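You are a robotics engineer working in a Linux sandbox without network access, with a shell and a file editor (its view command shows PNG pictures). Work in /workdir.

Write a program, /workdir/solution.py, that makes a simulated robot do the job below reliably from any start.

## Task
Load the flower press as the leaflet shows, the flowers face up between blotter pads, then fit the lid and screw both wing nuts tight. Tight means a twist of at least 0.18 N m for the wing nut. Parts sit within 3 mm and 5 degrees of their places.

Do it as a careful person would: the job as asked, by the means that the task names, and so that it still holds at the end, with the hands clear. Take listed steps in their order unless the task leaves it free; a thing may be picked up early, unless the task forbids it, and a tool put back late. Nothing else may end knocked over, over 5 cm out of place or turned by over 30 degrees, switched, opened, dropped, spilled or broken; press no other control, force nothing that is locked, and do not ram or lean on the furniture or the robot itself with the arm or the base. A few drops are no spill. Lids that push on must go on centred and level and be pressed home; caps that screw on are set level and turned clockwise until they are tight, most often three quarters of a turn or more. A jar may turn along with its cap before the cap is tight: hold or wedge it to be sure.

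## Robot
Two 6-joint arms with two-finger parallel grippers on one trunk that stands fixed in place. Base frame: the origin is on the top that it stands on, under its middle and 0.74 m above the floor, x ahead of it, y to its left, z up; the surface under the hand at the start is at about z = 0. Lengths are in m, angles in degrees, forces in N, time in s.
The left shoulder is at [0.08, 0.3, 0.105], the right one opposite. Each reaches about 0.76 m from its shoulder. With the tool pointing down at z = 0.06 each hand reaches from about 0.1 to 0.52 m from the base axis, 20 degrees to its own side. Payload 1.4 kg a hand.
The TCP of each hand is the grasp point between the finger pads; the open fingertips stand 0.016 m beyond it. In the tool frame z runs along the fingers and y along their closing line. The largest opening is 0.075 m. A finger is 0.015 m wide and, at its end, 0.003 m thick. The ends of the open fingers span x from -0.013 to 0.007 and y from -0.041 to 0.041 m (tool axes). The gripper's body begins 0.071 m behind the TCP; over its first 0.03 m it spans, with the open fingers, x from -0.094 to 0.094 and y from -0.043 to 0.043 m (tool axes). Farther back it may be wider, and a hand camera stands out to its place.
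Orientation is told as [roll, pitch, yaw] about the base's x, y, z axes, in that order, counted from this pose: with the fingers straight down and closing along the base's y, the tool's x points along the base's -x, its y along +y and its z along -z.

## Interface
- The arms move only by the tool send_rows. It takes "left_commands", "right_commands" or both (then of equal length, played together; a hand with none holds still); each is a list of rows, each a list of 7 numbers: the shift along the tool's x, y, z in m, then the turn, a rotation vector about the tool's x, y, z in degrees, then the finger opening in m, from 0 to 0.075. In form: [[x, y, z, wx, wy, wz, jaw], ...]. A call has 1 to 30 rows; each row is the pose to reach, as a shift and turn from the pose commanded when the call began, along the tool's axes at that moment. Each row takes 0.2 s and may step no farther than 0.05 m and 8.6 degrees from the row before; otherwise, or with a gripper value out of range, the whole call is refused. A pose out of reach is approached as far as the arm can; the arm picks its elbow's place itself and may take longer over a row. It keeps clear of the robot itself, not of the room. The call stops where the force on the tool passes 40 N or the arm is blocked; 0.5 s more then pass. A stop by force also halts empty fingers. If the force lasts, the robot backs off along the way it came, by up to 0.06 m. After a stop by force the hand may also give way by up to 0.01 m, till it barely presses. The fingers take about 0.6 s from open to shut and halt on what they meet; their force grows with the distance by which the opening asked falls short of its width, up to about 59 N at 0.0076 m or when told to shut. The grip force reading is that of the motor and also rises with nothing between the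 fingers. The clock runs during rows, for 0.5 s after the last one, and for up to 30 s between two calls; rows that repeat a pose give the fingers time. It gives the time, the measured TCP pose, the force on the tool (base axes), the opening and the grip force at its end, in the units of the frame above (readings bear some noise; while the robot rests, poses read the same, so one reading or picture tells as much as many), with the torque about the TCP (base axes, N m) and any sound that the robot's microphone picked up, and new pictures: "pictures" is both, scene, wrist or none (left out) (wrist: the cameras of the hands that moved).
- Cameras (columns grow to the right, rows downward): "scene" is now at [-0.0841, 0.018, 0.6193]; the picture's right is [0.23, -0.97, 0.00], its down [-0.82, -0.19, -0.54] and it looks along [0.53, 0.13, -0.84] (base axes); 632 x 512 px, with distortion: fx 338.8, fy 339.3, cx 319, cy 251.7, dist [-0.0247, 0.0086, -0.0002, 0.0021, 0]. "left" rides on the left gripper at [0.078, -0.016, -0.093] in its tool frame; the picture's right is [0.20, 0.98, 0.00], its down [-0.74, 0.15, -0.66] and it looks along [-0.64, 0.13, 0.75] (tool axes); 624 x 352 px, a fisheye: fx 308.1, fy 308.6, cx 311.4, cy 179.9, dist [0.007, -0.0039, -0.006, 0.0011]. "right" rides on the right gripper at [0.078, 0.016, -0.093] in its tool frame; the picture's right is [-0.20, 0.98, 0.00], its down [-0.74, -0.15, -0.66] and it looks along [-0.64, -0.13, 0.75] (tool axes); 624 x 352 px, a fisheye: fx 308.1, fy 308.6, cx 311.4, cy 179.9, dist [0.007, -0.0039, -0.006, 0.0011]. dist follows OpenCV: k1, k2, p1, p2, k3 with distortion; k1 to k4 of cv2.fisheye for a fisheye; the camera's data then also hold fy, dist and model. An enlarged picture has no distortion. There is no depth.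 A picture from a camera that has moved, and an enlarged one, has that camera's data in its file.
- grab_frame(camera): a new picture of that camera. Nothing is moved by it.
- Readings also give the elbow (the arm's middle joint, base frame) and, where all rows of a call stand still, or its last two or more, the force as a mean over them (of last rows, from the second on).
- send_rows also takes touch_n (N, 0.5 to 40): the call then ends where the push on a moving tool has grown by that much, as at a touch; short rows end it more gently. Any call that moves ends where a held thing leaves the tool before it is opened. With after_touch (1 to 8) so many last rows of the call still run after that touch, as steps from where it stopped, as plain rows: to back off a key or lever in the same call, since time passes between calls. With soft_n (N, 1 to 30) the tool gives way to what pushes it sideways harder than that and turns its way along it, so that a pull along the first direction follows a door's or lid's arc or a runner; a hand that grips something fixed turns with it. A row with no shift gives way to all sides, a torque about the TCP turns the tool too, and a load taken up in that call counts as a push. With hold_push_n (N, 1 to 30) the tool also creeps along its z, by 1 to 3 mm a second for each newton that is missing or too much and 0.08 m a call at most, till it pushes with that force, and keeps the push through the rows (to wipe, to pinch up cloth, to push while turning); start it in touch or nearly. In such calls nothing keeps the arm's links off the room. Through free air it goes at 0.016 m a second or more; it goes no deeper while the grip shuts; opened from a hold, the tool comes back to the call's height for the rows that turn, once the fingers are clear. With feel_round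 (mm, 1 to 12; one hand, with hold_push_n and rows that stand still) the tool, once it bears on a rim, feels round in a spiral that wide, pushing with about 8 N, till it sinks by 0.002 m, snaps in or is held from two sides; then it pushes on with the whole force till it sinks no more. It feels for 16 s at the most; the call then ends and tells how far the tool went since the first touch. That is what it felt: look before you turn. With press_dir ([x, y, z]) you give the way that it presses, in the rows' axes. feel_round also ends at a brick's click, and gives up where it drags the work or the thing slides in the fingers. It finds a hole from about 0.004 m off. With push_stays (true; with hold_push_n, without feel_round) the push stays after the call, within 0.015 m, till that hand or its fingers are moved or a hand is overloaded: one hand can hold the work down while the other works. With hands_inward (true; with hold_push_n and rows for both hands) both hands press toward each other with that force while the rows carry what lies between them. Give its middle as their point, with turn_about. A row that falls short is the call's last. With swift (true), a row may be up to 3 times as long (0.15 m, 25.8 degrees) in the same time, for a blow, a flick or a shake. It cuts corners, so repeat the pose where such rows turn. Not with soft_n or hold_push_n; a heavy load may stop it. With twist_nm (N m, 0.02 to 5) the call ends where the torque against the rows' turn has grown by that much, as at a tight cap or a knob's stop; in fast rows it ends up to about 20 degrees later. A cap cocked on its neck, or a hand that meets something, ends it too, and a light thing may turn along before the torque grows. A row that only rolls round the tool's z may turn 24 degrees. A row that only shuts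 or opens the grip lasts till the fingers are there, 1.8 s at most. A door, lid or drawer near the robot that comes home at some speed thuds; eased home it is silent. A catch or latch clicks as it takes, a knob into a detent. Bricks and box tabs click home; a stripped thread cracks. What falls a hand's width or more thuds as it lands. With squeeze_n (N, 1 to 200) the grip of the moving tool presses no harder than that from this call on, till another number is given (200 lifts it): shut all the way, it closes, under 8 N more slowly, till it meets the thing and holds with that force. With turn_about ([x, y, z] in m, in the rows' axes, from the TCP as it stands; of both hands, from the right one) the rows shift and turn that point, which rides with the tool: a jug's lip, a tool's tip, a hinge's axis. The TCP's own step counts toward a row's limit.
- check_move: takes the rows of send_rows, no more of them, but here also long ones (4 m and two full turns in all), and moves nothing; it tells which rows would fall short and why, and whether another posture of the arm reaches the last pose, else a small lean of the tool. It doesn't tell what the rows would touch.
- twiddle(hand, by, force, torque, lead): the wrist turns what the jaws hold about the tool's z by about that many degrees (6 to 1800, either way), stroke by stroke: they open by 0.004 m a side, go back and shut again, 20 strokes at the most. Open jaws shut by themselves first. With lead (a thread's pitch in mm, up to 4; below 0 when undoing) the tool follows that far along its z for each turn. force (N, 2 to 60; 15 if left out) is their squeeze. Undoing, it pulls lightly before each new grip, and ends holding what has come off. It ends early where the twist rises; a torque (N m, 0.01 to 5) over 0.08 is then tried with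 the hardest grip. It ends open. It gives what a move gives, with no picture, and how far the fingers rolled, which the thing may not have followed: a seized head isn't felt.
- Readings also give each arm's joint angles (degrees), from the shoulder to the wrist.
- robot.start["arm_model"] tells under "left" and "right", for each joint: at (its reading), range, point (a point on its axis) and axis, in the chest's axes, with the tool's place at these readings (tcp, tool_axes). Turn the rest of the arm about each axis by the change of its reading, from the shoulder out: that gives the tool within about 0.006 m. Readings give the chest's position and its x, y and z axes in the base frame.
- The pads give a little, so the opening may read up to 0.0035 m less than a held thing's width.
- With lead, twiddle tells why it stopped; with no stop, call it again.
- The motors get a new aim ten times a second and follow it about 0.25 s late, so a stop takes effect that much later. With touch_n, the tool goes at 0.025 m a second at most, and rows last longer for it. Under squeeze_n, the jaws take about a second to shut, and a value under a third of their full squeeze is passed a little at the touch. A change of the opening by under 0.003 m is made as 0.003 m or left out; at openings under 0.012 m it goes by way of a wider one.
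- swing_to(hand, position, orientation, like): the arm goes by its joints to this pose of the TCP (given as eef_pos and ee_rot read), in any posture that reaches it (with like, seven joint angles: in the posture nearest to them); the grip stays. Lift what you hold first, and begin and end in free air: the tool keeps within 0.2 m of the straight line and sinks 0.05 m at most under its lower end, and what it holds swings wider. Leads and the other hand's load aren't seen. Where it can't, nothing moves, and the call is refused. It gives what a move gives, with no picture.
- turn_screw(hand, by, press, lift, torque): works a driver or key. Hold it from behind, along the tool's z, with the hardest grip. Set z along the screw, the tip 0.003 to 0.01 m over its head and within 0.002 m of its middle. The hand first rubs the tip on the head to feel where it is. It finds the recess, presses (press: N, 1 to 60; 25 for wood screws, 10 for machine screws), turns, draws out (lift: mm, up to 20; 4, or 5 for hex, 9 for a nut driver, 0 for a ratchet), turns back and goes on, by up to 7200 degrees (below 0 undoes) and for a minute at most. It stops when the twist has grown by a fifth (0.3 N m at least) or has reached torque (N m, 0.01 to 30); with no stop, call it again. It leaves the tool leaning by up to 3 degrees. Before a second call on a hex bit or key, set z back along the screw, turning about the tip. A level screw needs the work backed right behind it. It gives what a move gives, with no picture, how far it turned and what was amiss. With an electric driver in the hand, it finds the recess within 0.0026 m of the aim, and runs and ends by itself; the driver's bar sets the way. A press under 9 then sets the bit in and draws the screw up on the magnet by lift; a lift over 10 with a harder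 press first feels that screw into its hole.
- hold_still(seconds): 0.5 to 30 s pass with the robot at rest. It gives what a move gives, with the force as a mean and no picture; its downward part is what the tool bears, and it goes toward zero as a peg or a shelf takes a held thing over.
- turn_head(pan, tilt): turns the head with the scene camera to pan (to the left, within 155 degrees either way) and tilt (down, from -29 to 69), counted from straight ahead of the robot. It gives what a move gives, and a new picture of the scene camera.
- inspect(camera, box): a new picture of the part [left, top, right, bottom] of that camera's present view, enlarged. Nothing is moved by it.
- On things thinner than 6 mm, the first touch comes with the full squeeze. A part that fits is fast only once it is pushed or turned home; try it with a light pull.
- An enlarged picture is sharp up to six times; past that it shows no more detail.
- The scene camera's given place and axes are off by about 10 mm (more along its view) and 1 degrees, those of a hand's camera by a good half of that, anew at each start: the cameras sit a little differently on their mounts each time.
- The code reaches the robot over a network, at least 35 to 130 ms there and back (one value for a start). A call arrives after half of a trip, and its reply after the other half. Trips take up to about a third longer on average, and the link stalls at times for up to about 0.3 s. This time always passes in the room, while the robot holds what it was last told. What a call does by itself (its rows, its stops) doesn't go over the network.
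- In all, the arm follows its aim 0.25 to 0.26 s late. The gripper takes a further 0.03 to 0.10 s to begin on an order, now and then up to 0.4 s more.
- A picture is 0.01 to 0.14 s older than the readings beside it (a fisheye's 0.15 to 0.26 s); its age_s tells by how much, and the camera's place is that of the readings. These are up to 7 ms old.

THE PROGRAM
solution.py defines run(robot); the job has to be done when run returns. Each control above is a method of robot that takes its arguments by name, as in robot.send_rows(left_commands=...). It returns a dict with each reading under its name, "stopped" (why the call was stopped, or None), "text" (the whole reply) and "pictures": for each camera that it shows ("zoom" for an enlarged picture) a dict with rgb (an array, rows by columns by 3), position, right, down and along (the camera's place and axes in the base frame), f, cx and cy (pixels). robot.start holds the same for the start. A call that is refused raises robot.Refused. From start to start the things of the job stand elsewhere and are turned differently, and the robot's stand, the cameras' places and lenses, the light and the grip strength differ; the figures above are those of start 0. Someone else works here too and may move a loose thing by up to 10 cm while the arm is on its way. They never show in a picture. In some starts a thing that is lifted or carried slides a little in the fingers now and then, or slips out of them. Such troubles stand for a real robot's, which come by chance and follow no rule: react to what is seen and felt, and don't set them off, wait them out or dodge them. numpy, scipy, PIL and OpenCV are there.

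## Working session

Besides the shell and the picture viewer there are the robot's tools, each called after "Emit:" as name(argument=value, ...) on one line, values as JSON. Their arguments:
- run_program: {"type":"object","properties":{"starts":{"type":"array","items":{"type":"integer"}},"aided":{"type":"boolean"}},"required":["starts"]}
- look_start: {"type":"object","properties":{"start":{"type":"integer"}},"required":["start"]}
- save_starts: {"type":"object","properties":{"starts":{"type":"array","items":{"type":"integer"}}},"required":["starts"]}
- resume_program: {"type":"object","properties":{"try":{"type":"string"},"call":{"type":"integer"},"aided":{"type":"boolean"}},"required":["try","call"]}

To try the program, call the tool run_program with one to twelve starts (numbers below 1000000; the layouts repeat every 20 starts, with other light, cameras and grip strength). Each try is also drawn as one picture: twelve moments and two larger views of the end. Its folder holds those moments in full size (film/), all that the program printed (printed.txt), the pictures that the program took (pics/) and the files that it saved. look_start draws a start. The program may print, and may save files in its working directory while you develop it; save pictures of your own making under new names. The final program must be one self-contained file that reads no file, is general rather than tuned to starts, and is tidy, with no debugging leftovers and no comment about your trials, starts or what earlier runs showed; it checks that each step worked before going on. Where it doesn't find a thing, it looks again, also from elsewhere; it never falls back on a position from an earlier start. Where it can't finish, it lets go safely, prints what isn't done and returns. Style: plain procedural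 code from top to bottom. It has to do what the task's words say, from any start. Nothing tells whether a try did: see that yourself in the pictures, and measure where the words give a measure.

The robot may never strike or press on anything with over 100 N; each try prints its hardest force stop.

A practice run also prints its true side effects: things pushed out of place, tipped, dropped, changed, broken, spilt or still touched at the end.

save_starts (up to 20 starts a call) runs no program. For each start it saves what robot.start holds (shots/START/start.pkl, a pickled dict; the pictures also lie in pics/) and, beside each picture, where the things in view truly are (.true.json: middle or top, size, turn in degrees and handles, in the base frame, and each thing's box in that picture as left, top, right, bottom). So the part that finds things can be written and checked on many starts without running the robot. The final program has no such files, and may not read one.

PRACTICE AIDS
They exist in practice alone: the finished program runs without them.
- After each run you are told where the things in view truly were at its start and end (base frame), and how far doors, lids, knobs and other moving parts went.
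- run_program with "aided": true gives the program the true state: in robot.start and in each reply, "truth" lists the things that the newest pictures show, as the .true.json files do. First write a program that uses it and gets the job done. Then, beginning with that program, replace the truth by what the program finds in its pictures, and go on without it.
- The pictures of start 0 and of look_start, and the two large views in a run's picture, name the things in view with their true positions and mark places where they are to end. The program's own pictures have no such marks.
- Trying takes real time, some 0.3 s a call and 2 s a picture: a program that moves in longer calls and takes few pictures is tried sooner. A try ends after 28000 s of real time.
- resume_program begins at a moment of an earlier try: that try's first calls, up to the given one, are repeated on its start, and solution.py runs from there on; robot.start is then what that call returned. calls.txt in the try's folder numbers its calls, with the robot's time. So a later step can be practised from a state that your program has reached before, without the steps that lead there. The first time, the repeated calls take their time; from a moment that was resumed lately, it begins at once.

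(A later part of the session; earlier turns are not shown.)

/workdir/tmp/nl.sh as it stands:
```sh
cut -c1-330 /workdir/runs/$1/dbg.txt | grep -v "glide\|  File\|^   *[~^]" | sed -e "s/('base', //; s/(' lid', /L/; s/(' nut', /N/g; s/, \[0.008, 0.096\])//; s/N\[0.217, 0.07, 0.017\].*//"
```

```bash
cd /workdir && tmp/nl.sh 023_start0 | cut -c1-260 | head -220
```

```text
[379 2s] press 1.00 58 [-0.35  0.04  0.28 -0.06  0.01 -0.03]
[382 6s] nut 0.99 1.00 [ 0.58  2.21  0.07  0.14 -0.15 89.66] [220.58 154.21   8.07] yaw 47
[384 10s] nut 0.96 1.00 [-0.12 -0.97  0.02 -0.08 -0.17 -0.59] [220.46 153.24   8.09] yaw 46
[384 10s] grip cost 0.2 lean 12
[389 19s] nut 0.96 1.00 [ 0.11  0.62 -0.2   0.69  1.41  1.45] [330.32  41.16 119.05] yaw 37
[389 19s] bolt 1.00 29 [-0.97 -0.32  0.  ]
[394 31s] sunk [-0.23  0.38 -4.17] aim [ 0. -0.  0.] [3.9, -3.1, 3.2]
[395 32s] nut 0.97 1.00 [ 0.06  0.2  -0.15  0.09  1.6   0.03] [327.69  37.17  91.68] yaw 37
[395 32s]      T [[0.327, 0.12, 0.052], -90.0, 0, L[0.327, 0.12, 0.08], -90.0, 0, [0.074, 0.086]), N[0.327, 0.037, 0.101], -144.0, 0, [0.092, 0.11]), 
[397 48s] turned True 170 z 91.2 0.0137 [-1.3, 2.1, -2.2] [0.08, -0.04, -0.01]
[398 49s]    miss [  0.76   0.29   1.82   2.25   0.06 178.26]
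[401 55s] nut 0.96 0.98 [-1.69 -0.46  0.08 -0.16  0.09 -0.62] [326.    36.71  91.29] yaw -133
[401 55s]    miss [2.23 1.06 0.17 0.03 0.01 0.51]
[403 58s] nut 0.96 0.98 [ 0.36  0.4   0.09 -0.17  0.15  0.57] [326.36  37.11  91.3 ] yaw -133
[403 58s]    miss [0.15 1.1  1.67 0.25 0.01 0.42]
[405 60s] nut 0.96 1.00 [-0.49 -0.59  0.07 -0.18  0.03 -0.49] [325.87  36.52  91.28] yaw -133
[405 60s]    miss [0.57 0.53 0.37 0.08 0.21 0.28]
[407 84s] turned True 182 z 90.7 0.0141 [0.4, -1.5, 0.2] [0.1, -0.01, 0.09]
[408 85s]    miss [  0.16   0.09   0.51   0.4    0.25 179.73]
[411 91s] nut 0.96 0.97 [-1.75  0.04  0.11 -0.05  0.12  0.39] [324.13  36.55  90.82] yaw 46
[411 91s]    miss [0.85 0.43 2.36 0.   0.17 0.41]
[413 94s] nut 0.97 0.98 [ 0.22  0.13  0.15 -0.06  0.13  0.1 ] [324.35  36.68  90.86] yaw 46
[413 94s]    miss [0.66 0.89 2.08 0.1  0.39 0.1 ]
[415 97s] nut 0.96 0.98 [ 0.77  0.81  0.08 -0.16  0.13 -0.32] [325.12  37.5   90.79] yaw 46
[415 97s]    miss [0.54 0.16 0.48 0.07 0.23 0.39]
[417 123s] turned True 181 z 90.2 0.0141 [0.1, -1.7, 0.6] [0.03, 0.07, 0.05]
[418 124s]    miss [  0.81   0.03   0.73   1.12   0.11 179.8 ]
[421 130s] nut 0.96 1.00 [-0.8  -0.13  0.14 -0.07  0.03 -0.62] [324.31  37.36  90.35] yaw -135
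[421 130s]    miss [0.85 0.32 0.66 0.01 0.09 0.62]
[423 158s] turned True 180 z 89.7 0.0141 [0.7, -1.4, 0.4] [0.05, 0.02, 0.05]
[424 160s]    miss [  1.19   1.22   0.83   0.14   0.04 179.44]
[427 166s] nut 0.97 0.98 [-0.15 -0.25  0.17  0.01  0.16  0.74] [324.16  37.12  89.88] yaw 45
[427 166s]    miss [0.04 0.58 1.55 0.27 0.04 0.48]
[429 168s] nut 0.97 0.97 [-0.31 -0.71  0.17 -0.06  0.07 -0.2 ] [323.85  36.41  89.88] yaw 45
[429 168s]    miss [0.43 0.13 1.07 0.28 0.05 0.01]
[431 194s] turned True 180 z 89.2 0.0141 [-0.7, 0.1, 0.9] [-0.02, -0.04, 0.07]
[432 196s]    miss [  1.46   0.04   1.09   0.91   0.12 179.97]
[435 201s] nut 0.97 0.98 [-0.51  0.24  0.21  0.1   0.15  0.25] [323.34  36.65  89.42] yaw -134
[435 201s]    miss [0.29 0.07 1.08 0.18 0.31 0.38]
[437 227s] turned True 180 z 88.7 0.0141 [-1.6, 0.4, 0.7] [0.09, 0.04, 0.05]
[440 233s]      T [[0.324, 0.12, 0.052], -91.0, 0, L[0.324, 0.12, 0.08], -92.0, 0, [0.074, 0.086]), N[0.322, 0.037, 0.098], -136.0, 0, [0.089, 0.107]), 
[440 233s] CHECKPOINT nut1
[442 237s] press 1.00 59 [-2.55 -0.18  0.31 -0.06  0.01 -1.54]
[445 241s] nut 0.98 1.00 [ -0.41   1.27  -0.02   0.41   0.03 164.77] [217.59  71.27   7.98] yaw 110
[447 245s] nut 0.96 1.00 [ 0.22 -0.49 -0.03  0.09 -0.01  0.42] [217.81  70.77   7.95] yaw 110
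[447 245s] grip cost 0.0 lean 12
[453 261s] nut 0.96 1.00 [-0.17  0.25 -0.08  0.36  0.5   0.47] [327.74 205.82 111.16] yaw -110
[453 261s] bolt 1.00 29 [-0.41  0.25  0.  ]
[460 280s] sunk [-0.43 -0.09 -3.38] aim [0. 0. 0.] [3.1, -0.3, 3.1]
[461 281s] nut 0.97 1.00 [-0.19  0.15 -0.1  -0.55  1.44  0.36] [328.38 202.99  92.52] yaw -109
[461 281s]      T [[0.324, 0.12, 0.052], -91.0, 0, L[0.324, 0.12, 0.08], -91.0, 0, [0.074, 0.086]), N[0.322, 0.037, 0.098], -136.0, 0, [0.089, 0.107]), N[0.326, 0.203, 0.102], 70.0, 0, [0.093, 0.111])]
[462 295s] turned True 180 z 92.0 0.0137 [1.1, -0.5, 0.1] [0.08, -0.01, 0.07]
[463 297s]    miss [  0.34   0.36   0.13   0.22   0.14 179.03]
[466 305s] nut 0.96 1.00 [ 0.14 -0.08  0.19 -0.1  -0.05 -0.85] [328.52 202.9   92.21] yaw 70
[466 305s]    miss [0.25 1.31 0.03 0.11 0.05 0.68]
[468 329s] turned True 181 z 91.5 0.0141 [0.6, 0.5, 0.0] [0.02, 0.06, 0.02]
[469 330s]    miss [  0.03   1.69   0.05   0.76   0.64 179.35]
[472 336s] nut 0.97 1.00 [ 0.42  0.85  0.19 -0.11  0.04  0.37] [328.94 203.75  91.7 ] yaw -110
[472 336s]    miss [0.57 0.1  0.35 0.03 0.02 0.3 ]
[474 361s] turned True 179 z 91.0 0.0141 [0.9, 0.0, 0.3] [0.06, 0.01, 0.06]
[475 362s]    miss [  0.66   0.46   0.23   0.44   0.57 179.72]
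[478 369s] nut 0.98 1.00 [-0.19 -0.49  0.22 -0.    0.09  0.4 ] [328.75 203.27  91.24] yaw 71
[478 369s]    miss [0.77 0.78 0.24 0.01 0.01 0.5 ]
[480 393s] turned True 180 z 90.5 0.0141 [-1.3, -0.5, -0.7] [0.09, -0.03, 0.05]
[481 394s]    miss [  0.37   1.42   0.17   0.01   0.35 179.5 ]
[484 400s] nut 0.97 1.00 [-1.18 -0.07  0.27  0.01  0.04  0.95] [327.57 203.19  90.78] yaw -108
[484 400s]    miss [0.98 0.69 0.16 0.13 0.05 1.  ]
[486 428s] turned True 181 z 90.0 0.0141 [-1.0, -0.9, -0.2] [0.03, -0.04, 0.0]
[487 429s]    miss [  0.27   0.19   0.22   0.23   0.97 178.93]
[490 434s] nut 0.97 1.00 [ 0.81 -0.33  0.23  0.02  0.08  0.48] [328.38 202.86  90.24] yaw 71
[490 434s]    miss [0.79 0.18 0.09 0.14 0.17 0.32]
[492 461s] turned True 181 z 89.5 0.0141 [0.4, -1.2, 0.0] [0.09, 0.03, 0.1]
[493 462s]    miss [  0.71   0.42   0.24   0.04   0.08 179.61]
[496 469s] nut 0.97 1.00 [-0.38  1.    0.29  0.08  0.17  0.86] [328.   203.86  89.8 ] yaw -109
[496 469s]    miss [1.19 1.23 0.24 0.04 0.2  0.93]
[499 497s] turned True 180 z 89.0 0.0141 [0.1, 0.7, -1.0] [0.04, 0.07, 0.04]
[502 501s]      T [[0.324, 0.12, 0.052], -92.0, 0, L[0.324, 0.12, 0.08], -91.0, 0, [0.074, 0.086]), N[0.322, 0.037, 0.098], -136.0, 0, [0.089, 0.107]), N[0.326, 0.203, 0.098], -110.0, 0, [0.09, 0.107])]
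[502 501s] CHECKPOINT nut-1
[504 505s] press 1.00 58 [-0.41  0.23  0.25 -0.06  0.    0.04]
[504 505s]      T [[0.324, 0.12, 0.052], -92.0, 0, L[0.324, 0.12, 0.08], -91.0, 0, [0.074, 0.086]), N[0.322, 0.037, 0.098], -136.0, 0, [0.089, 0.107]), N[0.326, 0.203, 0.098], -110.0, 0, [0.09, 0.107])]
[506 508s] nut 0.99 1.00 [-0.81  0.07  0.48  0.15 -0.31 70.61] [328.14 202.97  89.49] yaw 71
[507 509s]    miss [ 0.21  0.96  4.11  0.3   0.24 90.53]
[509 513s] nut 0.97 1.00 [0.56 0.55 0.29 0.06 0.16 0.48] [328.71 203.53  89.3 ] yaw 71
[509 513s]    miss [0.67 0.04 0.66 0.16 0.14 0.43]
[510 516s]      T [[0.324, 0.12, 0.052], -92.0, 0, L[0.324, 0.12, 0.08], -91.0, 0, [0.074, 0.086]), N[0.322, 0.037, 0.098], -136.0, 0, [0.089, 0.107]), N[0.326, 0.203, 0.098], -110.0, 0, [0.09, 0.107])]
[510 516s] gripped F [1.8, -1.3, 1.5] M [0.08, 0.05, 0.02] w 0.0141 lag [ 0.2 -0.3 -0.1 -0.1  0.2 -0.1] yaw 70.7 [329.39 204.22  93.27]
[511 519s] press F [0.1, 0.4, 15.9] M [0.04, -0.03, -0.03] w 0.0141 lag [-0.   3.5  3.   0.4  0.2 -0. ] yaw 70.6 [328.3  204.33  88.  ]
[512 554s] pressed turn True F [-1.7, 0.7, 13.4] M [-0.08, -0.02, 0.17] w 0.0133 lag [ 0.1  3.7  1.9  1.6  0.9 -1.3] yaw -108.2 [326.58 203.01  84.09]
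[513 555s]      T [[0.324, 0.12, 0.052], -92.0, 0, L[0.324, 0.121, 0.081], -92.0, 2, [0.072, 0.09]), N[0.321, 0.037, 0.098], -136.0, 0, [0.089, 0.107]), N[0.326, 0.203, 0.098], 92.0, 0, [0.089, 0.107])]
[514 559s] unloaded F [0.4, 1.2, 0.7] M [-0.01, 0.04, -0.01] w 0.0133 lag [ 0.1 -0.2 -0.1  0.1  0.5 -0.1] yaw -108.2 [327.63 202.01  85.26]
[515 564s] open F [3.4, 0.0, 2.0] M [-0.01, 0.02, 0.02] w 0.0597 lag [ 0.1  0.1 -0.2  0.2  0.5  0. ] yaw -108.2 [327.66 202.    86.1 ]
[515 564s]    miss [  1.24   2.12   6.02   0.5    0.69 179.62]
[518 573s] nut 0.98 0.98 [-0.22 -0.88  0.35  0.07 -0.34 17.33] [328.49 202.64  88.86] yaw -91
[518 573s]    miss [ 0.4   1.19  0.45  0.11  0.16 72.56]
[520 578s] nut 0.99 1.00 [-0.1   0.95  0.59  0.37 -0.31  2.93] [328.39 203.59  89.1 ] yaw -88
[520 578s]    miss [0.72 0.1  0.62 0.13 0.31 2.68]
[521 581s]      T [[0.324, 0.12, 0.052], -92.0, 0, L[0.324, 0.121, 0.08], -91.0, 0, [0.074, 0.086]), N[0.321, 0.037, 0.098], -136.0, 0, [0.089, 0.107]), N[0.326, 0.203, 0.098], 92.0, 0, [0.089, 0.107])]
[521 581s] gripped F [-0.7, 0.0, -0.8] M [-0.05, -0.05, 0.0] w 0.0331 lag [ 0.2 -0.3 -0.3 -0.2  0.4 -0.1] yaw -0.3 [328.55 203.09  91.7 ]
[522 586s] press F [0.9, 0.4, 18.1] M [0.03, -0.04, 0.02] w 0.0327 lag [0.2 3.8 3.  0.4 0.4 0. ] yaw -0.3 [327.51 203.48  88.12]
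[523 602s] pressed turn True F [-4.1, 0.5, 15.8] M [-0.1, -0.12, 0.16] w 0.0327 lag [ 0.2  3.7  2.2  1.2  0.3 -1.1] yaw -108.4 [329.03 204.65  84.39]
[524 603s]      T [[0.324, 0.121, 0.052], -92.0, 0, L[0.324, 0.122, 0.081], -92.0, 1, [0.072, 0.09]), N[0.321, 0.038, 0.098], -136.0, 0, [0.089, 0.107]), N[0.326, 0.203, 0.098], -16.0, 0, [0.089, 0.106])]
[525 608s] unloaded F [-0.6, 0.0, 0.9] M [-0.01, -0.03, -0.01] w 0.0327 lag [ 0.2 -0.2 -0.2  0.2  0.4  0. ] yaw -108.5 [329.48 204.23  85.27]
[526 613s] open F [0.2, 0.2, 0.4] M [-0.02, 0.0, 0.01] w 0.06 lag [ 0.2 -0.1 -0.2  0.2  0.3  0. ] yaw -108.5 [329.51 204.22  85.56]
[526 613s]    miss [  0.95   0.02   6.26   0.07   0.9  177.2 ]
[529 622s] nut 1.00 1.00 [ 0.4  -1.04  0.64  0.3   0.24  0.1 ] [328.79 202.55  88.85] yaw 164
[529 622s]    miss [0.61 0.26 0.12 0.01 0.05 0.33]
[530 625s]      T [[0.324, 0.121, 0.052], -91.0, 0, L[0.324, 0.121, 0.08], -92.0, 0, [0.074, 0.086]), N[0.321, 0.038, 0.098], -136.0, 0, [0.089, 0.107]), N[0.326, 0.204, 0.098], -16.0, 0, [0.089, 0.107])]
[530 625s] gripped F [1.4, -0.1, -1.0] M [-0.08, 0.01, 0.01] w 0.0331 lag [-0.1 -0.4 -0.2 -0.1  0.4 -0.1] yaw 74.1 [328.47 202.75  92.03]
[531 629s] press F [1.6, 0.9, 17.9] M [0.06, -0.02, 0.01] w 0.0327 lag [0.  3.6 3.1 0.2 0.3 0.1] yaw 74.1 [327.54 203.03  87.67]
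[532 669s] pressed turn True F [-2.2, 1.4, 14.3] M [-0.11, -0.13, 0.2] w 0.0327 lag [ 0.1  3.6  2.1  1.2  0.2 -1.4] yaw -108.3 [326.5  205.39  83.69]
[533 670s]      T [[0.324, 0.121, 0.052], -92.0, 0, L[0.323, 0.122, 0.08], -92.0, 2, [0.071, 0.09]), N[0.321, 0.038, 0.098], -136.0, 0, [0.089, 0.107]), N[0.326, 0.204, 0.097], 163.0, 0, [0.088, 0.106])]
[534 674s] unloaded F [0.6, 0.1, 1.0] M [-0.06, -0.08, 0.05] w 0.0327 lag [ 0.1 -0.1 -0.3  0.2  0.4 -0.1] yaw -108.3 [327.78 204.68  84.67]
[535 678s] open F [0.7, -0.2, 1.3] M [0.02, -0.01, 0.04] w 0.0597 lag [ 0.1  0.1 -0.2 -0.4  0.4 -0.1] yaw -108.3 [326.77 205.06  85.56]
[536 685s] CHECKPOINT round0
[538 689s] press 1.00 58 [ 0.89  0.6   0.13 -0.07  0.03 -0.89]
[538 689s]      T [[0.325, 0.121, 0.052], -92.0, 0, L[0.325, 0.121, 0.08], -92.0, 0, [0.074, 0.086]), N[0.322, 0.038, 0.098], -137.0, 0, [0.089, 0.107]), N[0.328, 0.204, 0.097], 162.0, 0, [0.088, 0.106])]
[540 693s] nut 0.99 0.96 [-1.65  0.56  0.47  0.14 -0.34 43.54] [321.63  38.2   89.18] yaw 44
[541 694s]    miss [ 0.55  1.54  2.22  0.02  0.18 88.43]
[543 699s] nut 0.98 0.98 [ 0.67 -1.36  0.26  0.25  0.18  1.52] [322.3   36.84  88.97] yaw 45
[543 699s]    miss [0.22 0.96 0.67 0.01 0.08 1.65]
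[544 703s]      T [[0.325, 0.121, 0.052], -92.0, 0, L[0.325, 0.121, 0.08], -92.0, 0, [0.074, 0.086]), N[0.321, 0.038, 0.098], -137.0, 0, [0.089, 0.107]), N[0.328, 0.204, 0.097], 162.0, 0, [0.088, 0.106])]
[544 703s] gripped F [0.2, 0.1, 0.5] M [-0.05, -0.03, -0.02] w 0.0141 lag [-0.  -0.1 -0.2  0.   0.3  0.1] yaw 43.4 [322.64  37.94  92.99]
[545 707s] press F [1.0, -0.6, 15.9] M [0.01, -0.05, -0.01] w 0.0141 lag [-0.   4.3  3.5 -0.1  0.3 -0.1] yaw 43.4 [322.43  37.94  85.86]
[546 741s] pressed turn True F [-2.9, 2.7, 12.6] M [-0.03, -0.18, 0.16] w 0.0141 lag [-0.1  4.8  2.2  1.  -0.1 -1.4] yaw -133.4 [321.01  39.45  83.57]
[547 742s]      T [[0.325, 0.121, 0.052], -92.0, 0, L[0.325, 0.122, 0.08], -92.0, 1, [0.072, 0.089]), N[0.321, 0.038, 0.097], 52.0, 0, [0.088, 0.106]), N[0.328, 0.204, 0.097], 162.0, 0, [0.088, 0.106])]
[548 747s] unloaded F [0.8, 1.0, 1.1] M [-0.04, -0.01, 0.0] w 0.0141 lag [ 0.1  0.1 -0.2  0.2  0.4  0. ] yaw -133.5 [321.81  38.32  85.24]
[549 752s] open F [1.4, 0.2, 1.2] M [-0.02, -0.03, -0.03] w 0.0597 lag [-0.1  0.3 -0.3  0.7  0.4 -0.1] yaw -133.5 [322.71  36.72  86.3 ]
[549 752s]    miss [  0.01   0.58   5.52   0.45   1.01 178.19]
[552 762s] nut 0.99 0.95 [-0.4   0.6   0.24  0.18  0.02  4.66] [321.9   37.44  88.45] yaw -127
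[552 762s]    miss [0.54 0.25 0.67 0.2  0.34 4.8 ]
[553 766s]      T [[0.325, 0.121, 0.052], -92.0, 0, L[0.326, 0.123, 0.08], -93.0, 0, [0.074, 0.086]), N[0.321, 0.038, 0.097], 52.0, 0, [0.088, 0.106]), N[0.328, 0.204, 0.097], 162.0, 0, [0.088, 0.106])]
[553 766s] gripped F [1.2, -0.4, -0.3] M [-0.02, 0.01, -0.05] w 0.0141 lag [-0.   0.4 -0.9  0.5  0.3  0.1] yaw 48.1 [322.55  37.66  92.59]
[554 771s] press F [0.5, 0.2, 18.0] M [-0.05, -0.12, 0.02] w 0.0141 lag [-0.   4.7  2.9  0.2  0.2  0. ] yaw 48.1 [322.03  38.5   85.19]
[555 815s] pressed turn True F [-3.3, 3.9, 14.0] M [-0.11, -0.07, 0.17] w 0.0133 lag [-0.1  5.1  1.8  1.2  0.1 -1.6] yaw -133.0 [321.08  39.67  83.25]
[556 816s]      T [[0.325, 0.121, 0.052], -92.0, 0, L[0.326, 0.122, 0.08], -92.0, 1, [0.071, 0.089]), N[0.321, 0.038, 0.097], -113.0, 0, [0.088, 0.106]), N[0.328, 0.204, 0.097], 162.0, 0, [0.088, 0.106])]
[557 822s] unloaded F [-0.9, 1.7, -0.3] M [-0.04, -0.04, -0.01] w 0.0133 lag [ 0.   0.1 -0.3  0.2  0.4 -0. ] yaw -133.1 [321.83  38.55  84.8 ]
[558 828s] open F [-1.4, 0.7, 1.2] M [-0.02, -0.05, 0.01] w 0.0597 lag [ 0.1  0.2  0.   0.4  0.4 -0. ] yaw -133.1 [323.21  37.13  86.35]
[558 828s]    miss [  0.92   0.81   4.97   0.29   1.37 175.2 ]
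[561 838s] nut 0.99 0.91 [-0.05  0.17  0.23  0.21  0.03 15.51] [321.85  37.61  87.95] yaw 67
[561 838s]    miss [ 0.58  0.88  2.41  0.35  0.03 74.56]
[563 842s] nut 0.99 0.90 [-0.24  0.75  0.51  0.25 -0.23  0.36] [321.61  38.36  88.23] yaw 68
[563 842s]    miss [0.04 1.19 1.27 0.16 0.22 0.21]
[564 846s]      T [[0.325, 0.121, 0.052], -93.0, 0, L[0.326, 0.122, 0.081], -93.0, 0, [0.075, 0.087]), N[0.321, 0.038, 0.097], -113.0, 0, [0.088, 0.106]), N[0.329, 0.204, 0.097], 162.0, 0, [0.088, 0.106])]
[564 846s] gripped F [0.2, 0.9, -0.1] M [-0.02, 0.0, 0.0] w 0.0331 lag [-0.1  0.2 -0.6  0.2  0.2 -0.3] yaw -22.6 [322.21  36.89  92.59]
[565 850s] press F [1.4, -0.2, 17.3] M [0.0, -0.01, -0.03] w 0.0327 lag [-0.1  4.8  2.9  0.2  0.2 -0. ] yaw -22.6 [321.52  37.33  86.53]
[566 874s] pressed turn True F [-3.5, 2.9, 14.6] M [-0.13, -0.05, 0.1] w 0.0331 lag [-0.   5.   2.3  0.8  0.1 -1.2] yaw -133.6 [322.26  37.63  85.03]
[567 875s]      T [[0.325, 0.121, 0.052], -93.0, 0, L[0.326, 0.122, 0.081], -93.0, 1, [0.074, 0.088]), N[0.321, 0.038, 0.097], 136.0, 0, [0.088, 0.105]), N[0.329, 0.204, 0.097], 162.0, 0, [0.088, 0.106])]
[568 881s] unloaded F [0.7, -1.2, 0.3] M [-0.08, -0.01, 0.0] w 0.0331 lag [ 0.   0.3 -0.5  0.4  0.4 -0.1] yaw -133.6 [322.29  37.26  86.92]
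[569 887s] open F [3.1, -2.6, 1.7] M [0.02, -0.02, 0.01] w 0.06 lag [ 0.   0.2 -0.4  0.7  0.5 -0.1] yaw -133.6 [322.52  36.66  86.86]
[569 887s]    miss [  0.48   2.15   4.15   0.12   0.39 179.81]
[572 896s] nut 0.99 1.00 [-0.21 -2.03  0.51  0.07 -0.1  -0.91] [321.41  36.33  87.91] yaw -44
[572 896s]    miss [0.81 0.64 1.25 0.05 0.07 0.9 ]
[573 900s]      T [[0.325, 0.121, 0.052], -93.0, 0, L[0.326, 0.122, 0.081], -93.0, 0, [0.075, 0.087]), N[0.321, 0.038, 0.097], 136.0, 0, [0.088, 0.105]), N[0.329, 0.204, 0.097], 162.0, 0, [0.088, 0.106])]
[573 900s] gripped F [-0.2, 0.5, 0.2] M [-0.01, 0.09, -0.01] w 0.0331 lag [-0.1 -0.3  0.1 -0.2  0.3 -0.2] yaw 46.6 [322.56  37.51  92.25]
[574 904s] press F [0.5, -1.2, 17.9] M [0.1, -0.03, -0.05] w 0.0327 lag [-0.1  5.   2.6  0.6  0.2 -0.1] yaw 46.6 [322.03  38.09  86.  ]
[575 949s] pressed turn True F [-2.8, 2.9, 15.5] M [-0.02, 0.07, 0.12] w 0.0331 lag [ 0.1  5.   2.2  0.9 -0.1 -1.4] yaw -133.3 [321.12  38.78  84.53]
[576 951s]      T [[0.325, 0.121, 0.052], -93.0, 0, L[0.326, 0.121, 0.081], -93.0, 1, [0.073, 0.089]), N[0.321, 0.038, 0.096], -44.0, 0, [0.087, 0.105]), N[0.329, 0.204, 0.097], 162.0, 0, [0.088, 0.106])]
[577 957s] unloaded F [1.3, -0.3, 1.5] M [-0.02, 0.06, -0.02] w 0.0331 lag [ 0.   0.3 -0.5  0.3  0.4 -0.1] yaw -133.4 [321.53  38.04  86.09]
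[578 962s] open F [2.9, -1.4, 3.7] M [0.01, 0.05, 0.04] w 0.0597 lag [ 0.   0.4 -0.6  0.6  0.3 -0.1] yaw -133.4 [322.01  37.54  86.53]
[578 962s]    miss [  0.17   0.77   3.98   0.26   0.82 179.13]
[581 971s] nut 0.99 0.97 [ 0.17  0.5   0.47  0.11 -0.12  0.53] [321.58  36.83  87.38] yaw 136
[581 971s]    miss [0.09 0.51 0.96 0.08 0.1  0.6 ]
[582 976s]      T [[0.325, 0.121, 0.052], -92.0, 0, L[0.326, 0.122, 0.081], -93.0, 0, [0.075, 0.087]), N[0.321, 0.038, 0.096], -44.0, 0, [0.087, 0.105]), N[0.329, 0.203, 0.097], 162.0, 0, [0.088, 0.106])]
[582 976s] gripped F [0.3, -0.1, 0.4] M [0.03, 0.09, 0.0] w 0.0331 lag [ 0.   0.  -0.3  0.   0.4  0. ] yaw 45.7 [322.14  36.74  91.55]
[583 981s] press F [1.2, -1.5, 17.9] M [0.05, -0.07, -0.04] w 0.0327 lag [-0.2  4.8  3.1  0.1  0.1 -0.3] yaw 45.7 [321.31  37.14  85.37]
[584 1028s] pressed turn True F [-3.4, 4.0, 15.2] M [-0.27, -0.11, 0.18] w 0.0331 lag [-0.1  5.1  2.3  0.9 -0.2 -1.4] yaw -133.5 [322.15  39.63  84.2 ]
[585 1030s]      T [[0.325, 0.121, 0.052], -92.0, 0, L[0.327, 0.121, 0.081], -92.0, 1, [0.073, 0.089]), N[0.322, 0.038, 0.096], 137.0, 0, [0.087, 0.104]), N[0.329, 0.204, 0.097], 162.0, 0, [0.088, 0.106])]
[586 1035s] unloaded F [-0.5, 2.8, -0.4] M [-0.16, -0.11, 0.0] w 0.0331 lag [ 0.   0.2 -0.4  0.4  0.4 -0.2] yaw -133.5 [322.85  38.57  85.57]
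[587 1040s] open F [-0.3, -1.0, 1.8] M [0.0, -0.03, 0.01] w 0.0597 lag [ 0.   0.2 -0.1  0.5  0.4 -0.1] yaw -133.5 [323.97  37.1   86.52]
[587 1040s]    miss [  1.97   0.19   3.49   0.38   0.97 179.37]
[590 1050s] nut 0.99 1.00 [ 1.18 -0.06  0.45 -0.01 -0.    0.09] [322.76  36.77  86.86] yaw -43
[590 1050s]    miss [1.59 0.09 0.48 0.1  0.15 0.18]
[591 1054s]      T [[0.325, 0.121, 0.052], -93.0, 0, L[0.326, 0.122, 0.081], -93.0, 0, [0.075, 0.087]), N[0.321, 0.038, 0.096], 137.0, 0, [0.087, 0.104]), N[0.329, 0.204, 0.097], 162.0, 0, [0.088, 0.106])]
[591 1054s] gripped F [1.6, -1.7, 0.6] M [-0.03, -0.07, -0.01] w 0.0331 lag [-0.  -0.2 -0.3  0.   0.4 -0. ] yaw 47.1 [321.91  36.84  89.63]
[592 1060s] press F [1.0, -1.2, 19.6] M [0.13, -0.1, -0.02] w 0.0327 lag [-0.1  5.3  2.6  0.5  0.1 -0.1] yaw 47.1 [321.15  38.    84.8 ]
[593 1086s] !! call 593 send_rows stopped in row 14 (left hand): the torque grew by the amount asked; the commanded pose is now the measured one []
[593 1086s] pressed turn False F [0.1, 1.7, 2.4] M [-0.25, 0.06, -0.13] w 0.0327 lag [-0.1  4.6  3.7 -0.5  0.3  0.1] yaw -31.4 [321.77  39.44  85.65]
[594 1087s]      T [[0.325, 0.121, 0.052], -93.0, 0, L[0.326, 0.122, 0.081], -93.0, 1, [0.073, 0.089]), N[0.321, 0.038, 0.095], 58.0, 0, [0.086, 0.104]), N[0.329, 0.204, 0.097], 162.0, 0, [0.088, 0.106])]
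[595 1094s] unloaded F [0.8, 1.0, 0.3] M [-0.05, 0.05, -0.12] w 0.0327 lag [-0.   4.7  3.7 -0.5  0.1 -1. ] yaw -30.8 [321.41  39.1   85.87]
[596 1099s] open F [0.3, -0.7, 1.0] M [-0.03, -0.04, -0.08] w 0.0597 lag [-0.1  4.7  3.9 -0.4  0.6 -1.7] yaw -30.1 [321.49  36.73  87.  ]
[597 1102s] up F [-1.1, 1.7, -1.7] M [-0.06, 0.07, -0.11] w 0.0597 lag [-0.1 -0.2 -1.  -0.2  0.3 -0.2] yaw -30.1 [318.53  39.16  87.62]
[598 1103s] in step F [-2.1, 2.6, -2.2] M [-0.03, 0.01, -0.03] w 0.0597 lag [-0.1 -0.1 -0.4  0.   0.3 -0. ] yaw -30.1 [318.29  39.06  87.62]
[598 1103s]    miss [5.   2.62 2.18 0.99 1.38 1.14]
[600 1106s] nut 0.99 0.90 [-0.18  3.43  0.59  0.15 -0.27  0.91] [322.58  40.2   86.78] yaw -120
[600 1106s]    miss [3.25 2.39 0.97 0.15 0.32 0.84]
[602 1109s] nut 0.99 0.89 [-0.2   0.35  0.53  0.18 -0.27 -0.3 ] [322.38  40.55  86.72] yaw -121
[602 1109s]    miss [0.57 0.69 0.73 0.08 0.29 0.61]
[603 1112s] gripped F [-0.7, 1.4, 0.3] M [0.01, 0.01, 0.03] w 0.0331 lag [ 0.1  0.2 -0.6  0.3  0.2 -0.3] yaw -30.0 [323.62  40.75  90.52]
[604 1115s] press 8 F [-2.2, 2.1, 11.5] M [-0.1, -0.09, -0.03] w 0.0331 lag [-0.   3.4  2.   0.   0.  -0. ] yaw -30.0 [323.28  41.01  89.4 ]
[605 1119s] press 16 F [-0.5, 0.0, 18.0] M [0.02, -0.08, 0.01] w 0.0327 lag [0.1 4.8 3.4 0.1 0.  0. ] yaw -30.0 [323.07  41.27  85.19]
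[606 1124s] push 3 F [-0.2, -0.5, 17.9] M [0.08, -0.12, 0.16] w 0.0327 lag [ 0.1  4.8  3.5 -0.  -0.2 -1.3] yaw -31.2 [323.68  41.87  85.17]
[607 1129s] push 4 F [-0.5, -0.4, 17.8] M [0.09, -0.09, 0.16] w 0.0327 lag [ 0.1  4.8  3.4  0.  -0.2 -1.3] yaw -33.4 [323.71  42.    85.18]
[608 1135s] push 5 F [-0.7, -0.2, 18.5] M [-0.04, -0.1, 0.13] w 0.0327 lag [ 0.   4.8  3.5 -0.  -0.2 -1.1] yaw -36.8 [323.49  41.77  85.16]
[609 1136s]      T [[0.326, 0.124, 0.052], -92.0, 0, L[0.327, 0.125, 0.081], -92.0, 1, [0.074, 0.088]), N[0.323, 0.041, 0.095], 52.0, 0, [0.086, 0.104]), N[0.33, 0.207, 0.097], 162.0, 0, [0.088, 0.106])]
[610 1142s] push 6 F [0.2, -0.9, 19.1] M [0.1, -0.12, 0.11] w 0.0327 lag [ 0.2  4.7  3.5 -0.  -0.1 -1.2] yaw -41.1 [323.38  41.71  85.05]
[611 1148s] push 7 F [-2.2, -0.6, 18.5] M [0.02, -0.17, 0.14] w 0.0327 lag [ 0.2  4.6  3.6 -0.1  0.  -1.1] yaw -46.4 [324.01  41.23  85.15]
[612 1154s] push 8 F [-0.3, -1.4, 19.6] M [-0.03, -0.18, 0.17] w 0.0327 lag [ 0.2  4.7  3.5  0.1  0.  -1.4] yaw -52.5 [324.02  41.53  85.05]
[613 1155s]      T [[0.326, 0.124, 0.052], -92.0, 0, L[0.328, 0.125, 0.081], -92.0, 1, [0.073, 0.089]), N[0.323, 0.041, 0.095], 37.0, 0, [0.086, 0.104]), N[0.33, 0.207, 0.097], 162.0, 0, [0.088, 0.106])]
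[614 1161s] push 9 F [-1.0, 0.7, 18.9] M [-0.05, -0.23, 0.12] w 0.0327 lag [ 0.2  4.7  3.4  0.1  0.  -1.6] yaw -59.2 [324.73  40.55  84.98]
[615 1168s] push 10 F [-1.7, 1.1, 19.3] M [-0.13, -0.13, 0.14] w 0.0327 lag [ 0.3  4.8  3.3  0.3  0.1 -1.4] yaw -67.2 [324.78  40.46  84.98]
[616 1169s]      T [[0.326, 0.124, 0.052], -92.0, 0, L[0.328, 0.124, 0.081], -92.0, 1, [0.073, 0.089]), N[0.323, 0.041, 0.095], 22.0, 0, [0.086, 0.104]), N[0.33, 0.207, 0.097], 162.0, 0, [0.088, 0.106])]
[617 1175s] unloaded F [-3.3, 2.1, 0.2] M [-0.06, -0.02, 0.0] w 0.0327 lag [ 0.2  0.2 -0.2  0.2  0.3 -0. ] yaw -67.2 [324.69  39.89  86.64]
[618 1181s] open F [-3.6, 2.9, -1.1] M [-0.08, -0.08, -0.02] w 0.0597 lag [ 0.1  0.1 -0.1  0.1  0.5 -0.1] yaw -67.3 [324.68  38.97  86.95]
[619 1186s] CHECKPOINT round1
[621 1190s] press 0.98 57 [ 5.03  4.05  0.07  0.01 -0.02  1.72]
[621 1190s]      T [[0.33, 0.125, 0.052], -91.0, 0, L[0.331, 0.126, 0.081], -90.0, 0, [0.074, 0.088]), N[0.329, 0.042, 0.095], 24.0, 0, [0.086, 0.104]), N[0.331, 0.208, 0.097], 164.0, 0, [0.088, 0.106])]
[623 1195s] nut 0.99 0.82 [ -0.06   0.49   0.27   0.08  -0.02 164.3 ] [333.61 208.07  87.98] yaw 164
[624 1196s]    miss [ 1.25  0.69  4.65  0.21  0.19 93.43]
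[626 1201s] nut 0.99 1.00 [-0.34 -1.17  0.61  0.26  0.1   0.47] [333.27 206.9   88.32] yaw 165
[626 1201s]    miss [0.84 1.42 0.13 0.03 0.03 0.58]
[627 1205s]      T [[0.33, 0.125, 0.052], -91.0, 0, L[0.331, 0.126, 0.081], -90.0, 0, [0.074, 0.088]), N[0.329, 0.042, 0.095], 23.0, 0, [0.086, 0.104]), N[0.331, 0.208, 0.097], 164.0, 0, [0.088, 0.106])]
[627 1205s] gripped F [1.7, 0.3, 1.1] M [-0.05, 0.1, -0.02] w 0.0327 lag [ 0.1 -0.3 -0.1 -0.   0.1  0. ] yaw 74.2 [334.27 208.92  91.19]
[628 1208s] press F [0.4, 0.5, 17.3] M [0.03, 0.06, 0.0] w 0.0327 lag [ 0.   3.6  3.6  0.1  0.  -0.1] yaw 74.2 [333.6  209.28  87.32]
[629 1244s] pressed turn True F [-1.2, 1.2, 16.8] M [-0.13, 0.07, 0.14] w 0.0331 lag [ 0.3  4.   2.8  0.9 -0.3 -1.4] yaw -107.1 [332.62 208.57  85.87]
[630 1245s]      T [[0.33, 0.125, 0.052], -91.0, 0, L[0.332, 0.125, 0.08], -91.0, 0, [0.074, 0.086]), N[0.329, 0.042, 0.095], 23.0, 0, [0.086, 0.104]), N[0.332, 0.208, 0.097], -17.0, 0, [0.088, 0.105])]
[631 1249s] unloaded F [-1.7, 1.0, 0.0] M [-0.03, 0.04, -0.01] w 0.0331 lag [ 0.1 -0.1 -0.1  0.1  0.1 -0.2] yaw -107.1 [333.75 208.15  86.92]
[632 1253s] open F [-1.5, 0.3, 0.2] M [-0.05, -0.01, 0.05] w 0.06 lag [ 0.2 -0.1  0.   0.1  0.2 -0.2] yaw -107.1 [334.16 207.79  87.54]
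[632 1253s]    miss [  0.71   0.29   3.26   0.37   0.98 179.41]
[635 1262s] nut 1.00 1.00 [1.04 0.71 0.68 0.23 0.1  0.18] [334.32 207.61  87.88] yaw -16
[635 1262s]    miss [1.19 0.09 0.98 0.05 0.04 0.3 ]
```

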